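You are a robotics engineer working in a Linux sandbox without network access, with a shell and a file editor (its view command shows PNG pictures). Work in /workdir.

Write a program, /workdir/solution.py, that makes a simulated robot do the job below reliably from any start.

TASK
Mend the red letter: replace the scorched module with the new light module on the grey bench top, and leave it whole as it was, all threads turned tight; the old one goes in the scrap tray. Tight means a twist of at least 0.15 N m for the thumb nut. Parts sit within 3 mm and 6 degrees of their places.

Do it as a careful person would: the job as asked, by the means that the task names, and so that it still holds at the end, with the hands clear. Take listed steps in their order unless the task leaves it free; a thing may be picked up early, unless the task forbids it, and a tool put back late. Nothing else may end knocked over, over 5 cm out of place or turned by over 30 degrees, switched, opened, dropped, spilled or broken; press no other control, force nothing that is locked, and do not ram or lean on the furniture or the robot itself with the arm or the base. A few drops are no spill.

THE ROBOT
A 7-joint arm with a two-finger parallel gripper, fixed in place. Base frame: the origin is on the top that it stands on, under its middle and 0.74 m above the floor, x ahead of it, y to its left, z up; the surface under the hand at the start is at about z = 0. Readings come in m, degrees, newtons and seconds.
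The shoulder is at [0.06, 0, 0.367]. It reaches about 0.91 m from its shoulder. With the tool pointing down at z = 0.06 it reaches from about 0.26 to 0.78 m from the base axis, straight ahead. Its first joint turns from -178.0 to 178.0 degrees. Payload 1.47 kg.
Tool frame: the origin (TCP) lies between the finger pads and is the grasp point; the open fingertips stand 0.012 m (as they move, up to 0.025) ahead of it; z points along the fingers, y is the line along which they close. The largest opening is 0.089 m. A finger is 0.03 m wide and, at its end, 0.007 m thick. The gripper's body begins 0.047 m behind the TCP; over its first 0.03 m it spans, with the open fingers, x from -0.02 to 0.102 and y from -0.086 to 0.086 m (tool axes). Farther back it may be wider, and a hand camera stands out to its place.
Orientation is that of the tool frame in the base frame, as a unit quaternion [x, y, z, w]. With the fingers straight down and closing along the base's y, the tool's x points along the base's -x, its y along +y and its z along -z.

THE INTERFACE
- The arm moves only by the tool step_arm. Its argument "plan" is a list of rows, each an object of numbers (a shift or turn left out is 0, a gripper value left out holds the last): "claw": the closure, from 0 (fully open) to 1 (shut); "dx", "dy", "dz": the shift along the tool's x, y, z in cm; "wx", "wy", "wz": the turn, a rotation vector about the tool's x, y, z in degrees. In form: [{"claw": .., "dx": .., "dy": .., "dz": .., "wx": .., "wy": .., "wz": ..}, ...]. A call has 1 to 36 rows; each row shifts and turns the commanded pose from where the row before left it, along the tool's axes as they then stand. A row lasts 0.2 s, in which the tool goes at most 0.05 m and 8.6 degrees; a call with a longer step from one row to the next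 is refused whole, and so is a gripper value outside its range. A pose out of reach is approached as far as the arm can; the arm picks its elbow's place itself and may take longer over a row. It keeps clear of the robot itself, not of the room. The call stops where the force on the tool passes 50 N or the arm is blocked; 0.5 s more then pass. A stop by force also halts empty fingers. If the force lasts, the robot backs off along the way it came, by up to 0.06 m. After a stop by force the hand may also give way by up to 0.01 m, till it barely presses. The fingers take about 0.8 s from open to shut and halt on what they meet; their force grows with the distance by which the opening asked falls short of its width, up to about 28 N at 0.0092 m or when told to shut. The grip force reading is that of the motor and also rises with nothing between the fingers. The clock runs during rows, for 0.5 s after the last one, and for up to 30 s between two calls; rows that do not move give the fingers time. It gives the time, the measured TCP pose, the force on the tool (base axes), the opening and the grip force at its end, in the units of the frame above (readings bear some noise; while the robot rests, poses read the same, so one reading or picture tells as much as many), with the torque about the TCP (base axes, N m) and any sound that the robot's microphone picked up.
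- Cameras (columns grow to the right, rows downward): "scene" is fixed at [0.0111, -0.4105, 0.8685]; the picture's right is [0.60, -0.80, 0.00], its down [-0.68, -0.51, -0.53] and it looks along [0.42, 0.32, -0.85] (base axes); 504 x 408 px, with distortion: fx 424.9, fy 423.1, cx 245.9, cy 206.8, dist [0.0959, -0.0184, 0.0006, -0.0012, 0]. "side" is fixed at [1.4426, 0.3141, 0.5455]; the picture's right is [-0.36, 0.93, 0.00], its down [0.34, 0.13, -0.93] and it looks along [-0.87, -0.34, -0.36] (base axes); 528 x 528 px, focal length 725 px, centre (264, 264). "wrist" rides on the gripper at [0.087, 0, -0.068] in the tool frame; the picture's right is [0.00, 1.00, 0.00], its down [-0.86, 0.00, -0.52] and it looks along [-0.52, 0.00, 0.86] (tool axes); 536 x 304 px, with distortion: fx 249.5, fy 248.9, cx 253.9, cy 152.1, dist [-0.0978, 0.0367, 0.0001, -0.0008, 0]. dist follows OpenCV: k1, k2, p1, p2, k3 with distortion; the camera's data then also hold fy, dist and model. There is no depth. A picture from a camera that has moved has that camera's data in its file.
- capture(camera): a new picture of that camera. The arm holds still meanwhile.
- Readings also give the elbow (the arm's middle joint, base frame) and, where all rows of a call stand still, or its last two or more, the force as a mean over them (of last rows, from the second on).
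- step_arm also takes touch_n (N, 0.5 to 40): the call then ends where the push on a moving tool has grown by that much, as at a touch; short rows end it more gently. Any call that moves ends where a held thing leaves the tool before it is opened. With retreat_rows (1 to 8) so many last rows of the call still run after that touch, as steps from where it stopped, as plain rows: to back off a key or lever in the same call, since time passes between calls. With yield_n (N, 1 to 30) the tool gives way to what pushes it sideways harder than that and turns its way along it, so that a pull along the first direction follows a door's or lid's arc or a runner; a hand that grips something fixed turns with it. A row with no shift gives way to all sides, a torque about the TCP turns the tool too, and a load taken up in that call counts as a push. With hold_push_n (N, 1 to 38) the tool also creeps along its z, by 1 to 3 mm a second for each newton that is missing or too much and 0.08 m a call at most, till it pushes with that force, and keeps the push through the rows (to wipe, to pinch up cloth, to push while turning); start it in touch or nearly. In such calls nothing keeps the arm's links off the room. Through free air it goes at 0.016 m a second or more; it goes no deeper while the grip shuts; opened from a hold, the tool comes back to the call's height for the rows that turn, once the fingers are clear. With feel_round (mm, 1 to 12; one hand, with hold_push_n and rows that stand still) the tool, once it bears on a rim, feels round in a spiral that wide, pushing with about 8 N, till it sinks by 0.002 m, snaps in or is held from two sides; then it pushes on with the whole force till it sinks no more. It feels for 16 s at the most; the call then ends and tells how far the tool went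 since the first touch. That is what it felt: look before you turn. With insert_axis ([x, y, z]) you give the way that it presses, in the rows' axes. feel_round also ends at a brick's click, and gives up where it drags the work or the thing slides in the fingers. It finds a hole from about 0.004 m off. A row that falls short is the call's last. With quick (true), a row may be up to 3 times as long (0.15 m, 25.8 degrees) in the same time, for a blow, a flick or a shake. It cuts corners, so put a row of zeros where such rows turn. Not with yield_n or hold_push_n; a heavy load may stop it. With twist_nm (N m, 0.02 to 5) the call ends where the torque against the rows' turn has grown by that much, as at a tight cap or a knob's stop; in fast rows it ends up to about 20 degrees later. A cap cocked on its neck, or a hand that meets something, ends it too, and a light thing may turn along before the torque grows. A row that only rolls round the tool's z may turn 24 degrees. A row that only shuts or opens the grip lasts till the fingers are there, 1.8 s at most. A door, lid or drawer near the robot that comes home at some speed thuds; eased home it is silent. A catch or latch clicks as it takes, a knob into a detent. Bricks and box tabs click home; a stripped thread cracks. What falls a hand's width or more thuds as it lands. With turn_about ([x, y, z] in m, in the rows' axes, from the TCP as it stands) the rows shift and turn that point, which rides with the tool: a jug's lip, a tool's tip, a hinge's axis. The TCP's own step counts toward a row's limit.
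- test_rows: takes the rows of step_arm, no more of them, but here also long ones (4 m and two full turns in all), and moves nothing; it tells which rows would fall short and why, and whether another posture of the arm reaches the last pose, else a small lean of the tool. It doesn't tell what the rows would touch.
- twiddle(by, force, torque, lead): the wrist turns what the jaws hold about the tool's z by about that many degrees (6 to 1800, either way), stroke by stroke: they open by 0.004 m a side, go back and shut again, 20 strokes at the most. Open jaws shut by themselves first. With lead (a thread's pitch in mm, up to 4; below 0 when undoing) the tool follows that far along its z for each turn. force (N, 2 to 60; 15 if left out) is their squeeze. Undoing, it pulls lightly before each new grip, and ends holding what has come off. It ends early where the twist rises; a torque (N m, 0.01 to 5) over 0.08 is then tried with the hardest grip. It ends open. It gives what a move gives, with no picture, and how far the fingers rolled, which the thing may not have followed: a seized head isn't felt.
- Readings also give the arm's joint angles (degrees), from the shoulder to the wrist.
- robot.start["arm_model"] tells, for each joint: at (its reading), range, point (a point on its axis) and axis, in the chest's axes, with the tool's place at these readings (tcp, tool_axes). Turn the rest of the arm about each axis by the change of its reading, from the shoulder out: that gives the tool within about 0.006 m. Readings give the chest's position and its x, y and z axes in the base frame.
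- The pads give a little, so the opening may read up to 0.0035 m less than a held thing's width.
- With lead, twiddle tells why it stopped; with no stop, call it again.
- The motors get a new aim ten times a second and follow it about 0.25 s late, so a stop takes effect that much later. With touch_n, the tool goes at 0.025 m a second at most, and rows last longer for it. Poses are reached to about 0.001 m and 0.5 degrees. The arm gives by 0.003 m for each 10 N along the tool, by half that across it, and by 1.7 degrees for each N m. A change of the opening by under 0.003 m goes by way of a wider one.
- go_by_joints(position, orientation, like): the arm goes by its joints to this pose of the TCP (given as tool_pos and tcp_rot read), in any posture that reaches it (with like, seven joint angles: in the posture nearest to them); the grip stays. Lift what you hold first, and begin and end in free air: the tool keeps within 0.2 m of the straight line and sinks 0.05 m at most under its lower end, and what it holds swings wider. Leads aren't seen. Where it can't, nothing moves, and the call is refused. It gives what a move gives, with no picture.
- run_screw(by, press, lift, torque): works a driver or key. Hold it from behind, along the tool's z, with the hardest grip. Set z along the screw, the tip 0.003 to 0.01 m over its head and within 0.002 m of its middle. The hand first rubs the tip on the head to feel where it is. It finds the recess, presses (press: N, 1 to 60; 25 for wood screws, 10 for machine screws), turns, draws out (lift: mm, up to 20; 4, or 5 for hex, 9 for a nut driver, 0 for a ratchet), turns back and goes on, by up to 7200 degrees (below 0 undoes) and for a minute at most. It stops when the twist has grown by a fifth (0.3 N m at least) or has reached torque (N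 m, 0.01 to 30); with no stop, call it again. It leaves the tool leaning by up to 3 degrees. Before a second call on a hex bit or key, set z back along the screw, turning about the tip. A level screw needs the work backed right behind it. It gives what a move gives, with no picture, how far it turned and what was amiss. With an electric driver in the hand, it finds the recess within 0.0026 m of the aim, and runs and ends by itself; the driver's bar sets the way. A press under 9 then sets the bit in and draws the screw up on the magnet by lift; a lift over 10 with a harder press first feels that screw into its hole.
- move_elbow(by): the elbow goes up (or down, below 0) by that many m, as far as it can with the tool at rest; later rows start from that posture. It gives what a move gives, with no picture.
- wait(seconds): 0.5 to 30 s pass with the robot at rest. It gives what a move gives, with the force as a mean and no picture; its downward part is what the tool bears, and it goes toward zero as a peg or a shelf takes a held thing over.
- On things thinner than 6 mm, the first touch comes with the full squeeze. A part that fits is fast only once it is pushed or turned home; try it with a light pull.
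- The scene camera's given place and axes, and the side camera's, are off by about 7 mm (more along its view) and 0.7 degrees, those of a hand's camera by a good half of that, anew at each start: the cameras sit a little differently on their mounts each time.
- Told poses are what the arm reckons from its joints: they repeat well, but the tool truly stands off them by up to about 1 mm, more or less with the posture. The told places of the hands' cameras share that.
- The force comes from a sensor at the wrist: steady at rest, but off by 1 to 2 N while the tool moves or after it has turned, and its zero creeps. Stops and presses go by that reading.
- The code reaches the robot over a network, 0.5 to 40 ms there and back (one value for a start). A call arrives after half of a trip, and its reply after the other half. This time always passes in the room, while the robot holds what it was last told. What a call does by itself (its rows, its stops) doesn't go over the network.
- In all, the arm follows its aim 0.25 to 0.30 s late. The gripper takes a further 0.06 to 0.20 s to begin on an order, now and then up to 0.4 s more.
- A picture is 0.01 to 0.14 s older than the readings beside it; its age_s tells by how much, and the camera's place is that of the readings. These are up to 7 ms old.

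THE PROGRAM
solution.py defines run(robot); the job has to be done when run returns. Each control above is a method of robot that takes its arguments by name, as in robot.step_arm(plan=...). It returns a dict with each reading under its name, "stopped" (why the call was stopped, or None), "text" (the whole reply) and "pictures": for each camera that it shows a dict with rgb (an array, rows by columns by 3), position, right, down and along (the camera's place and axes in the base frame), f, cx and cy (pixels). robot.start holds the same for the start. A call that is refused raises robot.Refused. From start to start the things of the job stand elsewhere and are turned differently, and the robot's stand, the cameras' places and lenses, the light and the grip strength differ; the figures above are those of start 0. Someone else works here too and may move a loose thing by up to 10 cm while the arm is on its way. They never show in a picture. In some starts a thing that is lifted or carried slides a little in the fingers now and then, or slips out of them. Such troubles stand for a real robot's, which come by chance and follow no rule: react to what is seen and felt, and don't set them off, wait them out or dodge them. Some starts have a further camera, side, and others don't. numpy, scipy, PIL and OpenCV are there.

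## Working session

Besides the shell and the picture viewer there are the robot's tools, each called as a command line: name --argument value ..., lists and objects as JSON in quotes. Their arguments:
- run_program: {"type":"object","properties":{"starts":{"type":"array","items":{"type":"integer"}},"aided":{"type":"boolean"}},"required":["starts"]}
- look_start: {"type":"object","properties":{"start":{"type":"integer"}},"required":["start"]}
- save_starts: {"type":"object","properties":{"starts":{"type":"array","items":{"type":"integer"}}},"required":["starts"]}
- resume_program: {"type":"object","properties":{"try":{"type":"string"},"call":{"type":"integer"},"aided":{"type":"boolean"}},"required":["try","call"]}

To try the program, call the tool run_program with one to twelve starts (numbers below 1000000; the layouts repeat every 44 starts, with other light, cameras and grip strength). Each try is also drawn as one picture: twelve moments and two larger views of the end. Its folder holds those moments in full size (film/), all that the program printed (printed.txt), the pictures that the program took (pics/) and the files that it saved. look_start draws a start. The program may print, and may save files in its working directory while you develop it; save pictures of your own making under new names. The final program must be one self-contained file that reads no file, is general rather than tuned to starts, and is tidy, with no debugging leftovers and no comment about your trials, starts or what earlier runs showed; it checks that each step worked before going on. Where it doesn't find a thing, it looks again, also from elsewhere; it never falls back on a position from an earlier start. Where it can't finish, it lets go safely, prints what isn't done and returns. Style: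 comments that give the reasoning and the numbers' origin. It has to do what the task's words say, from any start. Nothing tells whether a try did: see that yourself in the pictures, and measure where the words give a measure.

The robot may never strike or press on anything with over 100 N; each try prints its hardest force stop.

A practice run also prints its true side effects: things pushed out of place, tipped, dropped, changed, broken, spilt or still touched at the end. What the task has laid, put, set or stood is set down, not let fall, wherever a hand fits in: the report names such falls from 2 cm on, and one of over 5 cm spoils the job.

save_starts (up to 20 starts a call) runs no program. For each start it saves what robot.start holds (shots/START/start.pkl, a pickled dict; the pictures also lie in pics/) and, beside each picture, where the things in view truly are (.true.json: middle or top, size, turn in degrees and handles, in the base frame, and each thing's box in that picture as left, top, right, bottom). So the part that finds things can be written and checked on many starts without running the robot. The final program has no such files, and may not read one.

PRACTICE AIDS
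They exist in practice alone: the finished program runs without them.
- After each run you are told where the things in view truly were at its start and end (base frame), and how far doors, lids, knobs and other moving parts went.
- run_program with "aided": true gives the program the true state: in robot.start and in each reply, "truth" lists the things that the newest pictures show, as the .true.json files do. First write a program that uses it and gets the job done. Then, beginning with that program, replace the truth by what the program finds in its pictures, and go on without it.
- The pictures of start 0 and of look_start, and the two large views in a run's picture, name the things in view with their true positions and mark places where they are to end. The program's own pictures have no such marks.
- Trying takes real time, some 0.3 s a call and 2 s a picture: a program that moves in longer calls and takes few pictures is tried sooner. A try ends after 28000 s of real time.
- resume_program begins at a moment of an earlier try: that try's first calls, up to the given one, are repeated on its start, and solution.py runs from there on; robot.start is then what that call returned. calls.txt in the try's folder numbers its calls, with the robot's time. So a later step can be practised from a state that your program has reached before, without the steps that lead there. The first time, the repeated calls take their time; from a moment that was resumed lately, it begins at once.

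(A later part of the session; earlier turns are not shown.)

```bash
cd /workdir; wc -l src/*; cat src/a_head.py src/b_parts.py
```

```text
  104 src/a_head.py
  195 src/b_parts.py
  155 src/c_view.py
  150 src/d_search.py
  154 src/e_body.py
   66 src/e_room.py
  221 src/f_arm.py
  290 src/g_eyes.py
  254 src/h_hand.py
  290 src/i_job.py
 1879 total
"""Mend the red letter.

The leaflet gives the stack, from the bottom: plaque with two studs, four light
modules in cradles, reflector plate, red shell, two thumb nuts. The program
takes it down to the modules, swaps the scorched one and builds it up again.

Lengths are in m, angles in degrees. A pose is a 4 x 4 matrix in the base frame.
"""
from collections import namedtuple
from copy import copy
from functools import partial

import cv2
import numpy as np
from scipy import ndimage
from scipy.spatial.transform import Rotation


class Trouble(Exception):
    """A step that can't be finished."""


class Lost(Trouble):
    """The thing that was held has left the fingers."""


class OutOfReach(Trouble):
    """The arm can't make the move that was asked."""


# ---------------------------------------------------------------- poses

def shift(x=0.0, y=0.0, z=0.0):
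    pose = np.eye(4)
    pose[:3, 3] = x, y, z
    return pose


def turn(x=0.0, y=0.0, z=0.0):
    """The turn by a rotation vector."""
    pose = np.eye(4)
    pose[:3, :3] = cv2.Rodrigues(np.radians([x, y, z]))[0]
    return pose


def flat(x, y, z, yaw):
    """The pose of a thing that lies level."""
    return shift(x, y, z) @ turn(z=yaw)


def down(x, y, z, yaw):
    """The tool with its fingers down and its camera (tool x) towards yaw."""
    return flat(x, y, z, yaw) @ np.diag([1.0, -1.0, -1.0, 1.0])


def raised(pose, by):
    return shift(z=by) @ pose


def at_height(pose, z):
    return raised(pose, z - pose[2, 3])


def inv(pose):
    return np.linalg.inv(pose)


def apply(pose, points):
    return np.asarray(points, float) @ pose[:3, :3].T + pose[:3, 3]


def yaw_of(pose):
    return np.degrees(np.arctan2(pose[1, 0], pose[0, 0]))


def tilt_of(pose):
    return np.degrees(np.arccos(np.clip(pose[2, 2], -1, 1)))


def wrap(angle):
    return (angle + 180) % 360 - 180


def change(a, b):
    """The shift and the rotation vector, in base axes, that lead from a to b."""
    return b[:3, 3] - a[:3, 3], Rotation.from_matrix(b[:3, :3] @ a[:3, :3].T).as_rotvec(degrees=True)


def changed(pose, step, rotation=(0, 0, 0)):
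    """The pose shifted, and turned about its own origin, in base axes."""
    new = turn(*rotation) @ pose
    new[:3, 3] = pose[:3, 3] + step
    return new


def norm(vectors):
    return np.linalg.norm(vectors, axis=-1)


def apart(a, b):
    """The level distance between two poses."""
    return norm(a[:2, 3] - b[:2, 3])


# ---------------------------------------------------------------- the parts
# Sizes are measured on the parts. The letter's frame has its origin on the bench
# under the middle of the shell, x along the foot of the L and y up its stem.
# Each loose part has its origin in the middle of its underside.

PLAQUE_TOP = 0.010
PLAQUE_X, PLAQUE_Y = (-0.1038, 0.1004), (-0.125, 0.125)
BOARD_WIDTH, BOARD_TOP = 0.048, 0.013
STUDS = ((-0.048, 0.0824), (0.054, -0.074))
STUD_RADIUS, STUD_TOP = 0.003, 0.059
# Cradles: x, y and the direction of the long side.
CRADLES = ((-0.048, 0.038, 90), (-0.048, -0.018, 90), (-0.044, -0.074, 0), (0.011, -0.074, 0))
CRADLE_TOP = 0.017
MODULE_LENGTH, MODULE_WIDTH, MODULE_HEIGHT = 0.036, 0.018, 0.011
PLATE_SEAT, PLATE_WIDTH, PLATE_HEIGHT = 0.024, 0.044, 0.004
LENS_RADIUS, LENS_HOLE_RADIUS = 0.0055, 0.0075
SHELL_WIDTH, SHELL_HEIGHT = 0.056, 0.040
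SHELL_TOP = PLAQUE_TOP + SHELL_HEIGHT
NUT_WIDTH, NUT_HEIGHT, NUT_FACE_RADIUS = 0.023, 0.014, 0.0095
TRAY_LENGTH, TRAY_WIDTH, TRAY_HEIGHT, TRAY_FLOOR = 0.120, 0.090, 0.025, 0.004


def ell(width):
    """The outline of the L with strokes of this width; their middle lines meet at (x, y)."""
    x, y, h = -0.048, -0.074, width / 2
    return np.array([(x - h, y - h), (h - x, y - h), (h - x, y + h),
                     (x + h, y + h), (x + h, h - y), (x - h, h - y)])


def rectangle(xs, ys):
    return np.array([(xs[0], ys[0]), (xs[1], ys[0]), (xs[1], ys[1]), (xs[0], ys[1])])


def oblong(length, width):
    return rectangle((-length / 2, length / 2), (-width / 2, width / 2))


def circle(x, y, radius, count=24):
    angles = np.linspace(0, 2 * np.pi, count, endpoint=False)
    return np.column_stack([x + radius * np.cos(angles), y + radius * np.sin(angles)])


def lifted(outline, z):
    return np.column_stack([outline, np.full(len(outline), z)])


class Shape:
    """A part as points on its edges, with the boxes that hide what is behind them."""

    def __init__(self, spacing):
        self.spacing = spacing
        self.points, self.tangents = np.zeros((0, 3)), np.zeros((0, 3))
        self.boxes, self.posts = [], []

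    def add(self, points, tangents):
        self.points = np.vstack([self.points, points])
        self.tangents = np.vstack([self.tangents, np.broadcast_to(tangents, points.shape)])
        return self

    def line(self, a, b):
        length = norm(b - a)
        count = max(1, int(length / self.spacing))
        return self.add(a + np.outer((np.arange(count) + 1) / (count + 1), b - a), (b - a) / length)

    def loop(self, outline, z):
        corners = lifted(outline, z)
        for a, b in zip(corners, np.roll(corners, -1, axis=0)):
            self.line(a, b)
        return self

    def ring(self, x, y, z, radius, count=16):
        spokes = circle(0, 0, 1, count)
        return self.add(lifted(spokes * radius + (x, y), z), lifted(spokes[:, ::-1] * (-1, 1), 0))

    def post(self, x, y, radius, low, high, count=6):
        """An upright cylinder, whose two edges depend on where it is seen from."""
        self.posts.append((np.array([x, y]), radius, np.linspace(low, high, count)))
        return self

    def solid(self, outline, low, high):
        """A rectangle as one box, or the L as its foot and its stem."""
        for far in (2, 4) if len(outline) == 6 else (2,):
            self.boxes.append((np.append(outline[0], low), np.append(outline[far], high)))
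        return self

    def block(self, outline, low, high):
        return self.loop(outline, low).loop(outline, high).solid(outline, low, high)

    def edges(self, eye):
        points, tangents = [self.points], [self.tangents]
        for middle, radius, heights in self.posts:
            away = eye[:2] - middle
            half = np.arccos(min(1.0, radius / norm(away)))
            for angle in np.arctan2(away[1], away[0]) + np.array([-half, half]):
                foot = middle + radius * np.array([np.cos(angle), np.sin(angle)])
                points.append([(*foot, z) for z in heights])
                tangents.append([(0, 0, 1)] * len(heights))
        return np.vstack(points), np.vstack(tangents)

    def distance(self, pose, points):
        """How far points are from the boxes; below 0 inside one."""
        points = apply(inv(pose), points)
        beyond = [np.maximum(low - points, points - high) for low, high in self.boxes]
        return np.min([norm(np.maximum(b, 0)) + np.minimum(b.max(-1), 0) for b in beyond], axis=0)

    def hides(self, pose, eye, points, grow):
        """Which points can't be seen from the eye, with the boxes grown by that much."""
        back = inv(pose)
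        eye, points = apply(back, eye), apply(back, points)
        rays = points - eye + 1e-12
        hidden = np.zeros(points.shape[:-1], bool)
        for low, high in self.boxes:
            a, b = (low - grow - eye) / rays, (high + grow - eye) / rays
            enter, leave = np.minimum(a, b).max(-1), np.maximum(a, b).min(-1)
            hidden |= (enter < leave) & (enter < 1) & (leave > 0)
        return hidden


class Drum(Shape):
    """The silhouette of a cylinder: its two sides, and the outer half of each end."""

    def __init__(self, radius, height):
        super().__init__(1)
        self.height = height
        self.ring(0, 0, 0, radius).ring(0, 0, height, radius).post(0, 0, radius, 0.2 * height, 0.8 * height, 4)

    def edges(self, eye):
        points, tangents = super().edges(eye)
        side_seen = np.sum(points[:, :2] * (eye - points)[:, :2], 1) > 0
        end_seen = np.where(points[:, 2] > 0, eye[2] > self.height, eye[2] < 0)
        outer = (side_seen != end_seen) | (tangents[:, 2] > 0)
        return points[outer], tangents[outer]


def plaque_shape():
    """The plaque with its circuit board and studs."""
    shape = Shape(0.006).block(rectangle(PLAQUE_X, PLAQUE_Y), 0, PLAQUE_TOP)
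    shape.loop(ell(BOARD_WIDTH), BOARD_TOP).solid(ell(BOARD_WIDTH), PLAQUE_TOP, BOARD_TOP)
    for x, y in STUDS:
        shape.post(x, y, STUD_RADIUS, PLATE_SEAT + 0.008, STUD_TOP - 0.003)
        # The box lies just within the stud, so that it doesn't hide the stud's own edges.
        shape.solid(oblong(1.4 * STUD_RADIUS, 1.4 * STUD_RADIUS) + (x, y), BOARD_TOP, STUD_TOP)
    return shape


def plate_shape():
    shape = Shape(0.004).loop(ell(PLATE_WIDTH), PLATE_HEIGHT).solid(ell(PLATE_WIDTH), 0, PLATE_HEIGHT)
    for x, y, _ in CRADLES:
        shape.ring(x, y, PLATE_HEIGHT, LENS_HOLE_RADIUS, 12)
    return shape


def tray_shape():
    outline, x, y = oblong(TRAY_LENGTH, TRAY_WIDTH), TRAY_LENGTH / 2, TRAY_WIDTH / 2
    shape = Shape(0.008).loop(outline, TRAY_HEIGHT).solid(outline, 0, TRAY_FLOOR)
    for side in (-1, 1):
        shape.solid(oblong(TRAY_FLOOR, TRAY_WIDTH) + (side * (x - TRAY_FLOOR / 2), 0), 0, TRAY_HEIGHT)
        shape.solid(oblong(TRAY_LENGTH, TRAY_FLOOR) + (0, side * (y - TRAY_FLOOR / 2)), 0, TRAY_HEIGHT)
    return shape


def module_shape(pads):
    """The upper face, with the copper pads at these places along it."""
    shape = Shape(0.002).loop(MODULE_OUTLINE, MODULE_HEIGHT).solid(MODULE_OUTLINE, 0, MODULE_HEIGHT)
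    for x in pads:
        shape.loop(oblong(0.004, 0.010) + (x, 0), MODULE_HEIGHT)
    return shape


MODULE_OUTLINE = oblong(MODULE_LENGTH, MODULE_WIDTH)
PLAQUE, PLATE, TRAY = plaque_shape(), plate_shape(), tray_shape()
SHELL = Shape(0.004).block(ell(SHELL_WIDTH), 0, SHELL_HEIGHT)
# Of the small parts only the upper face stands out in the hand's shadow.
MODULE, SOOTY_MODULE = module_shape((-0.013, 0.013)), module_shape(())
NUT = Shape(1).ring(0, 0, NUT_HEIGHT, NUT_FACE_RADIUS, 32).solid(oblong(NUT_WIDTH, NUT_WIDTH), 0, NUT_HEIGHT)


def tip_reach(gap):
    """How far the fingertips stand ahead of the TCP.

    They ride on links 0.055 long, which gives the stated 0.012 when open and 0.025 at most.
    """
    return np.sqrt(0.055 ** 2 - (gap / 2 - 0.009) ** 2) - 0.030


def finger_shape(gap):
    """The fingers and their knuckles in the tool's frame, as they block the wrist camera."""
    shape, tip = Shape(1), tip_reach(gap)
    for thick, short in ((0.009, 0), (0.014, 0.018), (0.035, 0.038)):
        for side in (-1, 1):
            across = sorted((side * gap / 2, side * (gap / 2 + thick)))
            shape.solid(rectangle((-0.015, 0.015), across), -0.06, tip - short)
    return shape
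```

```bash
cd /workdir; cat src/e_body.py src/e_room.py src/f_arm.py
```

```text
# ---------------------------------------------------------------- the arm's geometry

SHOULDER = np.array([0.06, 0.0, 0.367])
# The robot's own stand, measured in pictures: the plate under the arm, and the mast on it.
STAND_LOW, STAND_TOP = 0.06, 0.10
STAND = Shape(1).solid(rectangle((-0.14, 0.14), (-0.135, 0.215)), STAND_LOW, STAND_TOP)
MAST, MAST_RADIUS = np.array([-0.095, 0.17]), 0.03
PEDESTAL_RADIUS, COLUMN_RADIUS = 0.115, 0.063
# The links as balls, sized to where the arm stops itself: the joint that carries the ball,
# its place from that joint with the arm stretched upright, and its radius.
SHOULDER_BALLS = np.array([(1, 0, 0.085, 0, 0.051), (1, 0, 0.075, 0.09, 0.058)])
ARM_BALLS = np.array([(3, 0, -0.025, 0, 0.075),                                 # elbow
                      (4, 0, 0, -0.2, 0.045), (4, 0, 0, -0.11, 0.052),          # forearm
                      (4, 0, -0.065, -0.07, 0.038), (4, 0, -0.087, 0, 0.036),   # its bow
                      (5, 0, 0, 0, 0.045), (5, -0.037, -0.04, 0, 0.038)])       # wrist
# Joint angles to begin a search from, for a tool straight ahead. Close to the stand only those with
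# a rolled forearm reach, as that sets the wrist beside the tool instead of behind it.
POSTURES = np.array([(-swing, 5, swing, 150, roll, 25, 0) for swing, roll in (
    (0, 0), (25, 15), (50, 40), (20, 60), (40, 85), (10, 100), (25, 125), (10, -40), (10, -80), (10, -120))]
    + [(-114, 57, 81, 171, -93, 56, 0), (-65, 34, 83, 173, 94, -34, 0), (-45, 9, 66, 170, 128, -10, 0)], float)


def hand_balls(gap):
    """The hand as balls: x, y, z in the tool's frame, and radius."""
    finger, knuckle = gap / 2 + 0.010, 0.037 + gap / 3
    return np.array([
        (0, gap / 2, 0.010, 0.016), (0, -gap / 2, 0.010, 0.016),        # fingertips
        (0, finger, -0.015, 0.018), (0, -finger, -0.015, 0.018),
        (0, knuckle, -0.055, 0.020), (0, -knuckle, -0.055, 0.020),
        (0, 0.020, -0.100, 0.038), (0, -0.020, -0.100, 0.038),          # housing
        (0, 0, -0.170, 0.042), (0, 0, -0.245, 0.045),                   # flange and wrist
        (0.088, 0, -0.080, 0.027), (-0.050, 0, -0.100, 0.027)])         # camera, and the box opposite


def bearing(point):
    """Distance and direction of a point from the arm's first axis."""
    x, y = point[:2] - SHOULDER[:2]
    return np.hypot(x, y), np.degrees(np.arctan2(y, x))


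def stand_distance(points):
    """How far points are from the robot's fixed parts."""
    ground, z = points[..., :2], points[..., 2]
    pedestal = np.maximum(norm(ground) - PEDESTAL_RADIUS, z - STAND_LOW)
    column = np.hypot(norm(ground - SHOULDER[:2]), np.maximum(z - SHOULDER[2], 0)) - COLUMN_RADIUS
    return np.min([STAND.distance(np.eye(4), points), pedestal, column, norm(ground - MAST) - MAST_RADIUS], axis=0)


def carried(frames, points):
    """Each point moved by its own frame."""
    return (frames[..., :3, :3] @ points[..., None])[..., 0] + frames[..., :3, 3]


def crowding(margin, wanted):
    """A cost that is 0 with the wanted margin and 10 with none left."""
    return 10 * np.maximum(1 - margin / wanted, 0) ** 2


class Body:
    """Kinematics for many postures at once, from the model that the robot gives."""

    def __init__(self, start):
        model = start["arm_model"]
        chest = shift(*start["chest position"])
        chest[:3, :3] = np.transpose(start["chest axes"])
        self.limits, self.points = np.array(model["range"]), apply(chest, model["point"])
        self.axes = np.array(model["axis"]) @ chest[:3, :3].T
        self.axes /= norm(self.axes)[:, None]
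        tool = shift(*model["tcp"])
        tool[:3, :3] = Rotation.from_matrix(np.transpose(model["tool_axes"])).as_matrix()
        # Restate the model for all joints at 0.
        frames = self.frames(-np.array([model["at"]]))
        self.tool = frames[0, -1] @ chest @ tool
        (self.points,), (self.axes,) = self.lines(frames)

    def frames(self, joints):
        """How each link has moved from where it is with all joints at 0."""
        frames = [np.eye(4)]
        for point, axis, angle in zip(self.points, self.axes, np.radians(joints).T[..., None, None]):
            twist = np.zeros((4, 4))
            twist[:3, :3], twist[:3, 3] = np.cross(np.eye(3), axis), np.cross(point, axis)
            frames.append(frames[-1] @ (np.eye(4) + np.sin(angle) * twist + (1 - np.cos(angle)) * (twist @ twist)))
        return np.stack(frames[1:], 1)

    def lines(self, frames):
        """Each joint's point and axis."""
        return carried(frames, self.points), (frames[..., :3, :3] @ self.axes[..., None])[..., 0]

    def tools(self, frames):
        return frames[:, -1] @ self.tool

    def joint_effects(self, frames):
        """How each joint moves the tool; a turn counts as a shift on a lever of 0.3 m."""
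        points, axes = self.lines(frames)
        return np.concatenate([np.cross(axes, self.tools(frames)[:, None, :3, 3] - points), 0.3 * axes], -1)

    def middles(self, frames, balls):
        links = np.int32(balls[:, 0])
        return carried(frames[:, links], self.points[links] + balls[:, 1:4])

    def follow(self, joints, goals, rounds):
        """Bring each posture to its goal by the least joint motion, as the arm does in rows."""
        for _ in range(rounds):
            frames = self.frames(joints)
            tools = self.tools(frames)
            turns = Rotation.from_matrix(goals[:, :3, :3] @ tools[:, :3, :3].transpose(0, 2, 1)).as_rotvec()
            error = np.hstack([goals[:, :3, 3] - tools[:, :3, 3], 0.3 * turns])
            if norm(error).max() < 0.0003:
                break
            columns = self.joint_effects(frames)
            square = columns.transpose(0, 2, 1) @ columns + 2e-5 * np.eye(6)
            step = np.degrees(columns @ np.linalg.solve(square, error[..., None]))[..., 0]
            joints = joints + step / np.maximum(1, np.abs(step).max(1, keepdims=True) / 30)
        return joints, norm(error)

    def postures(self, goals):
        """For each goal a spread of postures, with the elbow swung and the forearm rolled either way."""
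        kinds = np.vstack([POSTURES, POSTURES * (-1, 1, -1, 1, -1, 1, 1)])
        goals, joints = np.repeat(goals, len(kinds), axis=0), np.tile(kinds, (len(goals), 1))
        joints[:, 0] += [bearing(goal[:3, 3])[1] for goal in goals]
        joints[:, 6] = [yaw_of(tool) - yaw_of(goal) for tool, goal in zip(self.tools(self.frames(joints)), goals)]
        joints, _ = self.follow(joints, goals, 14)
        joints[:, 6] = wrap(joints[:, 6])
        return joints.reshape(-1, len(kinds), 7)

    def strain(self, joints, hand, room, by_rows=True):
        """How near each posture comes to a joint's end, to the robot itself or to things in the room."""
        frames = self.frames(joints)
        middles = np.hstack([carried(self.tools(frames)[:, None], hand[:, :3]), self.middles(frames, ARM_BALLS)])
        radii = np.append(hand[:, 3], ARM_BALLS[:, 4])
        shoulder = norm(middles[:, :, None] - self.middles(frames, SHOULDER_BALLS)[:, None]) - SHOULDER_BALLS[:, 4]
        itself = np.minimum(stand_distance(middles), shoulder.min(-1))
        spare = np.minimum(joints - self.limits[:, 0], self.limits[:, 1] - joints).min(1)
        # With upper arm and forearm both upright, the tool can't be leant sideways: a singular posture.
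        effects = self.joint_effects(frames)
        weakest = np.sqrt(np.abs(np.linalg.eigvalsh(effects.transpose(0, 2, 1) @ effects)[:, 0]))
        elbow_height = middles[:, len(hand), 2]
        return np.max([crowding(spare, 10), by_rows * crowding(weakest, 0.04), crowding((itself - radii).min(1), 0.02),
                       crowding((room(middles) - radii).min(1) + 0.005, 0.03), crowding(elbow_height - 0.3, 0.22)], 0)

    def trace(self, joints, paths, hand, room):
        """Follow the paths from one posture, or each from its own: the worst and mean strains, and the last postures."""
        worst, mean = np.zeros(len(paths)), np.zeros(len(paths))
        joints, lengths = np.broadcast_to(joints, (len(paths), 7)).copy(), np.array([len(path) for path in paths])
        for k in range(lengths.max()):
            alive = np.flatnonzero((k < lengths) & (worst < 30))
            if len(alive):
                joints[alive], error = self.follow(joints[alive], np.array([paths[i][k] for i in alive]), 6)
                strain = self.strain(joints[alive], hand, room) + 100 * (error > 0.002)
                worst[alive] = np.maximum(worst[alive], strain)
                mean[alive] += strain / lengths[alive]
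        return worst, mean, joints


# ---------------------------------------------------------------- the bench

def plain_patches(view):
    """Number the patches of a picture that are grey and have no edge in them; the rest is 0."""
    logs = np.log(cv2.GaussianBlur(view.rgb, (0, 0), 1.0) + 10)
    slopes = [cv2.Sobel(logs.mean(-1), -1, *order) / 8 for order in ((1, 0), (0, 1))]
    # Shadows change by under 2 % a pixel, the edge of the leaflet's paper by 5 % or more.
    plain = (np.hypot(*slopes) < 0.022) & (np.ptp(logs, axis=-1) < 0.35)
    plain = cv2.morphologyEx(np.uint8(plain), cv2.MORPH_OPEN, disc(3))
    return cv2.connectedComponents(plain, connectivity=4)[1]


def disc(radius):
    return cv2.getStructuringElement(cv2.MORPH_ELLIPSE, (2 * int(radius) + 1,) * 2)


class Walls:
    """The corner in which the bench stands. Its walls are too plain to be told from the bench's top in
    a picture; they run 0.38 behind the letter's middle and 0.6 to its right, and leave the stand room."""

    def __init__(self, letter):
        self.into_corner = inv(at_height(letter, 0))
        self.corner = np.maximum((0.6, 0.38), apply(self.into_corner, SHOULDER)[:2] + 0.24)

    def distance(self, points):
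        return (self.corner - apply(self.into_corner, points)[..., :2]).min(-1)


class Bench:
    """A map round the letter: where the bench is bare, and where tall things may stand."""

    HALF, CELL = 0.7, 0.005
    # The one tall thing is the leaflet, which leans back from its foot at this slope.
    TALL, SLOPE = 0.27, np.radians(62)

    def __init__(self, views, letter, walls):
        self.points = level_grid(letter[:3, 3], self.HALF, self.CELL, 0)
        beside = PLAQUE.distance(letter, self.points)
        bare = np.zeros(beside.shape, bool)
        for view in views:
            # The bench is that plain patch which borders on the plaque.
            seen = view.shows(self.points, [(SHELL, raised(letter, PLAQUE_TOP)), (PLAQUE, letter)])
            columns, rows = np.int32(view.project(self.points[seen]) + 0.5).T
            patches = plain_patches(view)[rows, columns]
            border = patches[(beside[seen] > 0.01) & (beside[seen] < 0.025)]
            bare[seen] |= np.isin(patches, [k for k in np.unique(border) if k and np.mean(border == k) > 0.12])
        under_stand = STAND.distance(shift(z=-STAND_LOW), self.points)
        self.elbow_room = self.depth(bare & (under_stand > 0) & (walls.distance(self.points) > 0))
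        # The letter and the stand are known; gaps no wider than the tray hide only low things.
        low = np.uint8(bare | (beside < 0.015) | (under_stand < 0.06))
        low = cv2.morphologyEx(low, cv2.MORPH_CLOSE, disc(0.07 / self.CELL)) > 0
        self.inside_tall = self.depth(~low) - self.depth(low)

    def depth(self, region):
        return cv2.distanceTransform(np.uint8(region), cv2.DIST_L2, 5) * self.CELL

    def at(self, chart, points):
        cells = np.int32((points[..., :2] - self.points[0, 0, :2]) / self.CELL + 0.5).clip(0, len(chart) - 1)
        return chart[cells[..., 1], cells[..., 0]]

    def distance(self, points):
        """About how far points are from the tall things."""
        z, inside = points[..., 2], self.at(self.inside_tall, points)
        return np.maximum(z * np.cos(self.SLOPE) - inside * np.sin(self.SLOPE), z - self.TALL)


# ---------------------------------------------------------------- moving

# Just under what a row may do, and what a call may hold.
ROW_STEP, ROW_TURN, ROW_ROLL, ROWS_PER_CALL = 0.04, 8.0, 23.0, 36
FULL_GAP = 0.0887
# The arm follows its aim late: after two more rows it stands within 0.1 mm of where it stays.
SETTLE = [{"dz": 0.0}] * 2
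# With the TCP this high, the fingers and what they hold pass 0.01 above the letter.
TRAVEL_HEIGHT = 0.105
# Strains up to the first figure leave ample room; beyond the second a move isn't made.
EASY, TOO_TIGHT = 1.0, 9.0
# In a move by the joints the tool must keep near a straight line, which it does over this many degrees.
SWING_STAGE = 50

# A way to an option: a path of rows, and then perhaps a change of posture and an onward path.
Plan = namedtuple("Plan", "cost strain option path posture onward", defaults=[None] * 4)


def line(a, b, step=ROW_STEP, angle=ROW_TURN):
    """Evenly spaced poses after a, up to b."""
    way, rotation = change(a, b)
    count = int(max(1, np.ceil(norm(way) / step), np.ceil(norm(rotation) / angle)))
    return [changed(a, way * k / count, rotation * k / count) for k in range(1, count + 1)]


def through(poses, step=ROW_STEP, angle=ROW_TURN):
    return [pose for a, b in zip(poses, poses[1:]) for pose in line(a, b, step, angle)]


def at_least(pose, z):
    return at_height(pose, max(z, pose[2, 3]))


def drawn_back(pose, z):
    """The tool moved back along its fingers until it is that high."""
    return pose @ shift(z=max(0, z - pose[2, 3]) / pose[2, 2])


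def way_out(pose, height):
    """The path into the open: up to that height, and 0.24 or more from the arm's axis."""
    back = drawn_back(pose, TRAVEL_HEIGHT)
    radius, direction = bearing(back[:3, 3])
    outwards = apply(turn(z=direction), (max(0, 0.24 - radius), 0, 0))
    return through([pose, back, at_least(changed(back, outwards), height)], 0.02)


def crossings(a, b, last_joint):
    """Ways from a to b: straight, round the arm's axis, or in a wider bow; rolling either way."""
    (near, first), (far, second) = bearing(a[:3, 3]), bearing(b[:3, 3])
    leans = [change(down(0, 0, 0, yaw_of(pose)), pose)[1] for pose in (a, b)]
    short = wrap(yaw_of(b) - yaw_of(a))
    length = norm(b[:3, 3] - a[:3, 3])
    for roll in (short, short - np.copysign(360, short)):
        # The last joint takes up nearly all of a roll, and ends at 175 degrees.
        if abs(last_joint + second - first - roll) > 230:
            continue
        for round_share, bow in ((0, 0), (1, 0), (1, 0.4 * min(length, 0.2))) if length > 0.05 else ((0, 0),):
            count = int(max((1 + round_share) * length / ROW_STEP,
                            (abs(roll) + norm(leans[1] - leans[0])) / ROW_TURN)) + 1
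            path = []
            for t in np.arange(1, count + 1) / count:
                radius = near + t * (far - near) + bow * np.sin(np.pi * t)
                angle = np.radians(first + t * (second - first))
                point = a[:3, 3] + t * (b[:3, 3] - a[:3, 3])
                point[:2] += round_share * (SHOULDER[:2] + radius * np.array([np.cos(angle), np.sin(angle)]) - point[:2])
                path.append(changed(down(*point, yaw_of(a) + t * roll), 0, leans[0] + t * (leans[1] - leans[0])))
            yield path


def rows_along(path):
    rows = []
    for a, b in zip(path, path[1:]):
        step, rotation = change(np.eye(4), inv(a) @ b)
        rows.append(dict(zip(("dx", "dy", "dz", "wx", "wy", "wz"), map(float, (*step * 100, *rotation)))))
    return rows


def opening(gap):
    """The row that asks the fingers for this gap."""
    return {"claw": float(np.clip(1 - gap / FULL_GAP, 0, 1))}


class Arm:
    """The robot's calls, with the readings that they leave."""

    def __init__(self, robot, room):
        self.robot, self.body, self.room = robot, Body(robot.start), room
        self.mount = np.eye(4)
        # Balls in the tool's frame for what is held.
        self.load = np.zeros((0, 4))
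        self.read(robot.start)

    def read(self, reply):
        self.pose = shift(*reply["tool_pos"])
        self.pose[:3, :3] = Rotation.from_quat(reply["tcp_rot"]).as_matrix()
        self.joints, self.gap = np.array(reply["joint angles"]), reply["finger_gap"]
        stopped = reply["stopped"] or ""
        if "left the tool" in stopped:
            raise Lost("what was held slipped out of the fingers")
        if "out of reach" in reply["text"] or "robot's body" in stopped:
            raise OutOfReach("the arm fell short of a pose")
        return stopped

    def run_rows(self, rows, **limits):
        """Gives the reason if the rows were stopped, else None."""
        for first in range(0, len(rows), ROWS_PER_CALL):
            stopped = self.read(self.robot.step_arm(plan=rows[first:first + ROWS_PER_CALL], **limits))
            if stopped:
                return stopped
        return None

    def follow(self, path):
        stopped = self.run_rows(rows_along([self.pose, *path]) + SETTLE)
        if stopped:
            raise Trouble(f"the arm was stopped ({stopped})")

    def move(self, *goals, step=ROW_STEP):
        """Go in straight lines through free air."""
        self.follow(through([self.pose, *goals], step))

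    def move_exactly(self, goal):
        """The arm goes in steps of 1 mm and 0.5 degrees: correct until the nearest step is reached."""
        for _ in range(4):
            self.move(goal)
            step, rotation = change(self.pose, goal)
            if np.abs(step[:2]).max() < 0.0005 and abs(rotation[2]) < 0.3:
                break

    def feel(self, goal, force, step=0.002):
        """Go slowly to the goal, or until the push has grown by that force; tells whether it did."""
        stopped = self.run_rows(rows_along([self.pose, *line(self.pose, goal, step)]), touch_n=force)
        if stopped and "blocked" in stopped:
            raise Trouble(f"the arm was stopped ({stopped})")
        return bool(stopped)

    def open_to(self, gap):
        if abs(gap - self.gap) > 0.002:
            self.run_rows([opening(gap)])

    def look(self, camera="wrist"):
        picture = self.robot.capture(camera=camera)["pictures"][camera]
        return View(picture, self.mount, self.pose, self.gap) if camera == "wrist" else View(picture)

    def plan_rows(self, options, hand):
        """The best way by rows: back to the travel height, across, and in."""
        rise = line(self.pose, drawn_back(self.pose, TRAVEL_HEIGHT))
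        risen, ways = self.joints[None], []
        for pose in rise:
            risen, _ = self.body.follow(risen, pose[None], 8)
        for index, (poses, _) in enumerate(options):
            end, work = drawn_back(poses[0], TRAVEL_HEIGHT), through(poses, 0.02, 15)
            ways += [(index, across + line(end, poses[0]), work) for across in crossings(rise[-1], end, risen[0, 6])]
        if not ways:
            return Plan(np.inf, np.inf)
        worst, mean, _ = self.body.trace(risen, [path + work for _, path, work in ways], hand, self.room)
        costs = worst + mean + [options[index][1] + 0.01 * len(path) for index, path, _ in ways]
        index, path, _ = ways[costs.argmin()]
        return Plan(costs.min(), worst[costs.argmin()], index, rise + path)

    def plan_joints(self, options, hand, height):
        """The best way with a change of posture, which is made in the open at that height."""
        leave = way_out(self.pose, height)
        leaving, _, risen = self.body.trace(self.joints, [leave], hand, self.room)
        postures = self.body.postures([poses[0] for poses, _ in options])
        indices = np.repeat(np.arange(len(options)), postures.shape[1])
        # Traced outwards, each posture gives the one from which rows should lead back to it.
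        outs = [way_out(poses[0], height) for poses, _ in options]
        _, _, postures = self.body.trace(postures.reshape(-1, 7), [outs[i] for i in indices], hand, self.room)
        backs = [out[::-1] + through([poses[0], *poses], 0.02, 15) for out, (poses, _) in zip(outs, options)]
        worst, mean, _ = self.body.trace(postures, [backs[i] for i in indices], hand, self.room)

        def room(points):
            return np.minimum(self.room(points), points[..., 2] - SHELL_TOP - NUT_HEIGHT) - 0.02

        for t in np.linspace(0, 1, 24)[1:]:
            worst = np.maximum(worst, self.body.strain(risen + t * (postures - risen), hand, room, by_rows=False))
        worst = np.maximum(worst, leaving)
        # A short swing is preferred, and a forearm that isn't rolled, from which most places are reached.
        costs = (worst + mean + np.array([cost for _, cost in options])[indices] + EASY
                 + 0.002 * np.abs(postures - risen).max(1) + 0.004 * np.abs(postures[:, 4]))
        best = costs.argmin()
        index = indices[best]
        return Plan(costs[best], worst[best], index, leave, postures[best], outs[index][::-1] + options[index][0][:1])

    def go(self, options, limit=TOO_TIGHT):
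        """Go to the first pose of the best option, in a posture fit for its further poses.

        An option is a list of poses and a cost for choosing it. Gives the index of the one chosen.
        """
        hand = np.vstack([hand_balls(self.gap), self.load])
        # The arm may place its elbow otherwise than foreseen, or refuse: then plan anew from where it is.
        for heights in ((0.17, 0.32), (0.22,), (0.27,), (0.42,)):
            plans = [self.plan_rows(options, hand)] if len(heights) > 1 else []
            if not plans or plans[0].strain > EASY or plans[0].cost > min(cost for _, cost in options) + 2 * EASY:
                plans += [self.plan_joints(options, hand, height) for height in heights]
            # A cramped posture has to be left, by a way that is no worse than it.
            bound = max(limit, self.body.strain(self.joints[None], hand, self.room)[0] + EASY)
            plans = [plan for plan in plans if plan.strain < bound]
            if plans:
                try:
                    return self.carry_out(min(plans, key=lambda plan: plan.cost))
                except (OutOfReach, self.robot.Refused):
                    continue
        raise OutOfReach("the arm has no room for the move")

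    def carry_out(self, plan):
        self.follow(plan.path)
        if plan.posture is not None:
            self.swing(plan.posture)
            self.follow(line(self.pose, plan.onward[0]) + plan.onward[1:])
        return plan.option

    def swing(self, posture):
        count = int(np.abs(posture - self.joints)[:6].max() / SWING_STAGE) + 1
        stages = np.linspace(self.joints, posture, count + 1)[1:]
        for joints, goal in zip(stages, self.body.tools(self.body.frames(stages))):
            stopped = self.read(self.robot.go_by_joints(
                position=goal[:3, 3].tolist(), orientation=Rotation.from_matrix(goal[:3, :3]).as_quat().tolist(),
                like=joints.tolist()))
            if stopped:
                raise Trouble(f"the arm was stopped ({stopped})")
```

```bash
cd /workdir; cat src/c_view.py src/d_search.py
```

```text
# ---------------------------------------------------------------- measuring in pictures

class View:
    """A picture with its camera; a wrist picture also knows the tool and the fingers."""

    def __init__(self, picture, mount=np.eye(4), tool=None, gap=0.0):
        self.rgb = np.asarray(picture["rgb"], np.float32)
        self.smooth = cv2.GaussianBlur(self.rgb, (0, 0), 0.6)
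        self.told = shift(*picture["position"])
        axes = np.column_stack([picture["right"], picture["down"], picture["along"]])
        self.told[:3, :3] = Rotation.from_matrix(axes).as_matrix()
        self.pose = self.told @ mount
        self.focal = np.array([picture["f"], picture.get("fy", picture["f"])])
        # The told centre counts from the picture's corner, OpenCV from the first pixel's middle.
        self.centre = np.array([picture["cx"], picture["cy"]]) - 0.5
        self.dist = np.asarray(picture.get("dist", np.zeros(5)), float)
        self.tool = tool
        self.fingers = [] if tool is None else [(finger_shape(gap), tool)]

    @property
    def eye(self):
        return self.pose[:3, 3]

    def tinted(self, measure):
        """The same view, showing a colour measure in shades of grey."""
        view = copy(self)
        view.smooth = np.repeat(np.float32(100 * measure(self.smooth))[..., None], 3, -1)
        return view

    def project(self, points):
        local = (np.asarray(points, float) - self.eye) @ self.pose[:3, :3]
        depth = np.maximum(local[..., 2], 1e-4)
        # Far outside the picture the lens polynomial would fold points back into it.
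        x, y = np.clip(local[..., 0] / depth, -1.5, 1.5), np.clip(local[..., 1] / depth, -1.5, 1.5)
        k1, k2, p1, p2, k3 = self.dist
        r = x * x + y * y
        gain = 1 + r * (k1 + r * (k2 + r * k3))
        bent = np.stack([x * gain + 2 * p1 * x * y + p2 * (r + 2 * x * x),
                         y * gain + 2 * p2 * x * y + p1 * (r + 2 * y * y)], -1)
        return bent * self.focal + self.centre

    def shows(self, points, others=()):
        pixels = self.project(points)
        size = np.array(self.rgb.shape[1::-1])
        seen = ((pixels > 3) & (pixels < size - 4)).all(-1)
        for shape, pose in [*self.fingers, *others]:
            seen[seen] = ~shape.hides(pose, self.eye, points[seen], 0.0012)
        return seen

    def colours(self, pixels):
        grid = pixels.reshape(len(pixels), -1, 2).astype(np.float32)
        found = cv2.remap(self.smooth, grid, None, cv2.INTER_CUBIC, borderMode=cv2.BORDER_REPLICATE)
        return found.reshape(*pixels.shape[:-1], 3)

    def match(self, shape, pose, reach, others=()):
        """Look for the picture's edge across each visible edge point, up to reach pixels off.

        Gives the points, how many pixels each moves across its edge per m along the base
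        axes, and the distance to the picture's edge in pixels (nan where there is none).
        """
        points, tangents = shape.edges(apply(inv(pose), self.eye))
        points, tangents = apply(pose, points), tangents @ pose[:3, :3].T
        seen = self.shows(points, others) & ~shape.hides(pose, self.eye, points, -0.00002)
        points, tangents = points[seen], tangents[seen]
        if not len(points):
            return points, points, np.zeros(0)
        pixels = self.project(points)
        slopes = np.stack([(self.project(points + 1e-5 * axis) - pixels) / 1e-5 for axis in np.eye(3)], -1)
        along = np.einsum("nij,nj->ni", slopes, tangents)
        along /= norm(along)[:, None] + 1e-9
        across = along[:, ::-1] * (1, -1)
        steps = np.arange(-reach - 1, reach + 1.1, 0.5)
        line = pixels[:, None] + steps[:, None] * across[:, None]
        profile = np.mean([self.colours(line + side * along[:, None]) for side in (-1, 0, 1)], axis=0)
        strength = norm(profile[:, 2:] - profile[:, :-2])
        before, here, after = strength[:, :-2], strength[:, 1:-1], strength[:, 2:]
        steps = steps[2:-2]
        # Grain makes slopes of about 2 grey levels a pixel. Of the steeper ones a near one is
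        # preferred, since a part's own edge may run beside a stronger one.
        peaks = (here >= before) & (here > after) & (here > 4)
        merit = peaks * np.sqrt(here) * np.exp(-1.5 * (steps / reach) ** 2)
        best = np.arange(len(points)), merit.argmax(1)
        bend = np.minimum(before[best] - 2 * here[best] + after[best], -1e-6)
        misses = steps[best[1]] + 0.25 * (before[best] - after[best]) / bend
        misses[merit[best] == 0] = np.nan
        return points, np.einsum("ni,nij->nj", across, slopes), misses


def weighted(rows, misses, reach):
    """Rows and right sides for least squares, with stray edges weighted down (Cauchy)."""
    found = ~np.isnan(misses)
    weights = 1 / np.sqrt(1 + (misses[found] / (0.25 * reach)) ** 2)
    return rows[found] * weights[:, None], misses[found] * weights


def motion_rows(points, slopes, origin):
    """How edge points move across their edges for a shift (m) and a turn (degrees) about origin."""
    return np.hstack([slopes, np.radians(np.cross(points - origin, slopes))])


# How far a guess may be off: along x, y, z (m) and about them (degrees).
FIXED = (1e-6, 1e-6, 1e-6, 1e-4, 1e-4, 1e-4)
LEVEL = (0.02, 0.02, 1e-6, 1e-4, 1e-4, 10)
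FREE = (0.01, 0.01, 0.01, 10, 10, 10)


def fit(views, shape, guess, slack=LEVEL, reach=6, others=(), axes=np.eye(3)):
    """The pose that lays the shape's edges on those in the views, and the share that then agree.

    The slack is meant along the given axes; others are the (shape, pose) of things in front.
    """
    pose = guess
    prior = np.kron(np.eye(2), axes.T) / np.array(slack)[:, None]
    for span in np.maximum(2, np.round(reach * 0.8 ** np.arange(10))):
        rows, sides = [prior], [prior @ np.concatenate(change(pose, guess))]
        for view in views:
            points, slopes, misses = view.match(shape, pose, span, others)
            more_rows, more_sides = weighted(motion_rows(points, slopes, pose[:3, 3]), misses, span)
            rows.append(more_rows)
            sides.append(more_sides)
        step = np.linalg.lstsq(np.vstack(rows), np.concatenate(sides), rcond=None)[0]
        pose = changed(pose, step[:3], step[3:])
    misses = np.concatenate([view.match(shape, pose, 2, others)[2] for view in views])
    return pose, np.sum(np.abs(misses) < 0.8) / max(len(misses), 12)


def calibrate(views, things, mount):
    """How the wrist camera truly sits against its told place, from views of level things.

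    Seen from other places and with the wrist rolled other ways, an error of the mount moves
    a thing differently in each view, so the mount and the things' poses can be told apart.
    """
    poses = [pose for _, pose in things]
    # The mount is stated to be off by about 4 mm and 0.4 degrees.
    prior = np.diag(1 / np.array([0.004] * 3 + [0.4] * 3 + list(LEVEL) * len(things)))
    for span in (9, 9, 7, 5, 4, 3, 2, 2, 2):
        rows, sides = [prior], [prior[:, :6] @ np.concatenate(change(mount, np.eye(4)))]
        for view in views:
            for i, (shape, _) in enumerate(things):
                others = [(things[k][0], poses[k]) for k in range(i)]
                points, slopes, misses = view.match(shape, poses[i], span, others)
                block = np.zeros((len(points), len(prior)))
                block[:, :6] = -motion_rows(points, slopes, view.eye) @ np.kron(np.eye(2), view.pose[:3, :3])
                block[:, 6 * i + 6:6 * i + 12] = motion_rows(points, slopes, poses[i][:3, 3])
                more_rows, more_sides = weighted(block, misses, span)
                rows.append(more_rows)
                sides.append(more_sides)
        step = np.linalg.lstsq(np.vstack(rows), np.concatenate(sides), rcond=None)[0].reshape(-1, 6)
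        mount = mount @ shift(*step[0, :3]) @ turn(*step[0, 3:])
        poses = [changed(pose, part[:3], part[3:]) for pose, part in zip(poses, step[1:])]
        for view in views:
            view.pose = view.told @ mount
    return mount, poses


# ---------------------------------------------------------------- finding things by colour
# Each measure runs from 0 (no) to 1 (yes) and is a ratio, so that shade doesn't change it.

def redness(rgb):
    """The shell reads 0.55, and about 0.2 where a lamp is mirrored in it."""
    r, g, b = np.moveaxis(rgb, -1, 0)
    return np.interp((r - 2 * g + b) / (r + g + b + 30), (0.03, 0.3), (0, 1))


def yellowness(rgb):
    """Tray, brass and lens read 0.3 to 0.45; the bench under a warm lamp up to 0.06."""
    r, g, b = np.moveaxis(rgb, -1, 0)
    return np.interp((1.4 * g - 0.4 * r - b) / (g + b + 20), (0.1, 0.25), (0, 1))


def brownness(rgb):
    """Scorched plastic is 0.25 warmer than the greys round it, yet neither red nor yellow."""
    warmth = (rgb[..., 0] - rgb[..., 2]) / (rgb[..., 0] + rgb[..., 2] + 20)
    return np.interp(warmth - np.median(warmth), (0.05, 0.15), (0, 1)) * (1 - redness(rgb)) * (1 - yellowness(rgb))


def relief(rgb):
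    """The brightness against that of the surroundings, as a logarithm."""
    grey = np.clip(rgb.mean(-1), 0, 255).astype(np.uint8)
    return np.log((grey + 5.0) / (cv2.medianBlur(grey, 45) + 5.0))


def paleness(rgb):
    return np.interp(relief(rgb), (0.03, 0.25), (0, 1))


def darkness(rgb):
    return np.interp(-relief(rgb), (0.1, 0.4), (0, 1))


class Part:
    """A kind of thing: its edges, its outline and height, and the marks by which it is found from above.

    A mark is a measure that is high inside one outline and low from there out to a second.
    The part looks the same after a turn by period.
    """

    def __init__(self, name, shape, outline, height, period, marks):
        self.name, self.shape, self.height, self.period, self.marks = name, shape, height, period, marks
        self.corners = np.vstack([lifted(outline, 0), lifted(outline, height)])
        self.middle = np.array([0, 0, height / 2])
        self.small = norm(outline).max() < 0.03
        self.cell = 0.002 if self.small else 0.005
        self.radius = max(norm(outer).max() for _, _, outer in marks or [(None, None, outline)])

    def stencil(self, outline, yaw):
        half = int(self.radius / self.cell) + 1
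        corners = apply(turn(z=yaw), lifted(outline, 0))[:, :2] / self.cell + half + 0.5
        fine = cv2.fillPoly(np.zeros((8 * half + 4,) * 2, np.float32), [np.int32(4 * corners)], 1)
        return cv2.resize(fine, None, fx=0.25, fy=0.25, interpolation=cv2.INTER_AREA)

    def search(self, view, centre, half, count=4):
        """The likeliest (score, pose) within half of the centre, for a part that lies at its height."""
        points = level_grid(centre, half, self.cell, centre[2] + self.height)
        colours, seen = view.colours(view.project(points)), view.shows(points)
        evidence = [np.float32(measure(colours) * seen) for measure, _, _ in self.marks]
        yaws = np.arange(0, self.period, np.degrees(1.5 * self.cell / self.radius))
        scores = np.ones((len(yaws), *seen.shape), np.float32)
        for score, yaw in zip(scores, yaws):
            for image, (_, inner, outer) in zip(evidence, self.marks):
                inside = self.stencil(inner, yaw)
                around = np.maximum(self.stencil(outer, yaw) - inside, 0)
                kernel = inside / inside.sum() - around / around.sum()
                np.minimum(score, cv2.filter2D(image, -1, kernel, borderType=cv2.BORDER_REPLICATE), out=score)
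        best, found = scores.max(0), []
        while len(found) < count and best.max() > 0.25:
            at = np.unravel_index(best.argmax(), best.shape)
            found.append((best[at], flat(*points[at][:2], centre[2], yaws[scores[:, at[0], at[1]].argmax()])))
            best[norm(points - points[at]) < self.radius] = 0
        return found


def level_grid(centre, half, cell, z):
    steps = cell * np.arange(-int(half / cell), int(half / cell) + 1)
    x, y = np.meshgrid(centre[0] + steps, centre[1] + steps)
    return np.stack([x, y, np.full_like(x, z)], -1)


MODULE_SURROUND, TRAY_OUTLINE = oblong(0.05, 0.032), oblong(TRAY_LENGTH, TRAY_WIDTH)
LETTER = Part("letter", PLAQUE, rectangle(PLAQUE_X, PLAQUE_Y), PLAQUE_TOP, 360, [])
RED_SHELL = Part("red shell", SHELL, ell(SHELL_WIDTH), SHELL_HEIGHT, 360, [(redness, ell(SHELL_WIDTH), ell(0.12))])
REFLECTOR = Part("reflector plate", PLATE, ell(PLATE_WIDTH), PLATE_HEIGHT, 360,
                 [(paleness, ell(PLATE_WIDTH), ell(0.06))])
LIGHT_MODULE = Part("light module", MODULE, MODULE_OUTLINE, MODULE_HEIGHT, 180,
                    [(paleness, MODULE_OUTLINE, MODULE_SURROUND),
                     (yellowness, circle(0, 0, LENS_RADIUS), MODULE_SURROUND)])
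SCORCHED_MODULE = Part("scorched module", SOOTY_MODULE, MODULE_OUTLINE, MODULE_HEIGHT, 180,
                       [(darkness, MODULE_OUTLINE, MODULE_SURROUND)])
THUMB_NUT = Part("thumb nut", NUT, circle(0, 0, NUT_WIDTH / 2), NUT_HEIGHT, 1,
                 [(yellowness, circle(0, 0, NUT_FACE_RADIUS), circle(0, 0, 0.022))])
SCRAP_TRAY = Part("scrap tray", TRAY, TRAY_OUTLINE, TRAY_HEIGHT, 180, [(yellowness, TRAY_OUTLINE, oblong(0.17, 0.14))])


# ---------------------------------------------------------------- small things that have fallen

def blobs(views, measure, centre, half, solids):
    """Places that have the colour from every side and aren't part of a known solid; the largest first."""
    points = np.stack([level_grid(centre, half, 0.0025, z) for z in np.arange(-0.02, 0.1, 0.004)])
    coloured = []
    for view in views:
        pixels = np.float32(view.project(points)).reshape(len(points), -1, 2)
        coloured.append(cv2.remap(np.float32(measure(view.smooth)), pixels, None, cv2.INTER_LINEAR) > 0.5)
    coloured = np.reshape(coloured, (len(views), *points.shape[:-1]))
    inside = coloured.sum(0) >= 2
    for view, agrees in zip(views, coloured):
        inside[inside] = agrees[inside] | ~view.shows(np.maximum(points[inside], (-9, -9, CRADLE_TOP)), solids)
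    labels, count = ndimage.label(inside)
    sizes = np.bincount(labels.ravel())
    middles = [points[labels == k].mean(0) for k in sorted(range(1, count + 1), key=lambda k: -sizes[k])[:20]
               if sizes[k] > 12]
    return [middle for middle in middles if all(shape.distance(pose, middle) > 0.0035 for shape, pose in solids)]


# How a fallen part is told: the colours that give it away; the measure in which its outline is
# sought, if not in the picture itself; for each way of lying, a shape and the part's pose in that
# shape's frame; and a colour at a height on its axis, which shows which end is which.
Signs = namedtuple("Signs", "colours tint attitudes end_colour end_height")
NUT_DRUM = Drum(NUT_WIDTH / 2, NUT_HEIGHT)
MODULE_FACES = [(Shape(0.002).loop(MODULE_OUTLINE, 0), np.eye(4), shift(z=-MODULE_HEIGHT)),
                (Shape(0.002).loop(oblong(MODULE_LENGTH, MODULE_HEIGHT), 0), np.eye(4),
                 turn(x=90) @ shift(0, -MODULE_WIDTH / 2, -MODULE_HEIGHT / 2))]
SIGNS = {LIGHT_MODULE: Signs((yellowness, paleness), None, MODULE_FACES, yellowness, MODULE_HEIGHT + 0.002),
         SCORCHED_MODULE: Signs((brownness, darkness), None, MODULE_FACES, darkness, MODULE_HEIGHT + 0.002),
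         THUMB_NUT: Signs((yellowness,), yellowness,
                          [(NUT_DRUM, turn(x=tip) @ shift(z=-NUT_HEIGHT / 2), np.eye(4)) for tip in (0, 90)],
                          darkness, 0)}


def fallen_pose(views, part, point, solids):
    """How a small part lies at a point, and the share of its edges that agree."""
    signs = SIGNS[part]
    outlined = [view.tinted(signs.tint) for view in views] if signs.tint else views
    fits = [(*fit(outlined, shape, flat(*point, yaw) @ lying, FREE, 10, solids), within)
            for shape, lying, within in signs.attitudes for yaw in range(0, 180, 20)]
    pose, share, within = max(fits, key=lambda result: result[1])

    def end_shown(pose):
        end = apply(pose, [(0, 0, signs.end_height)])
        facing = [view for view in views if (view.eye - end[0]) @ (end[0] - apply(pose, part.middle)) > 0]
        return sum(view.tinted(signs.end_colour).colours(view.project(end)).mean() for view in facing)

    turned_over = shift(*part.middle) @ turn(x=180) @ shift(*-part.middle)
    return max((pose @ within, pose @ within @ turned_over), key=end_shown), share
```

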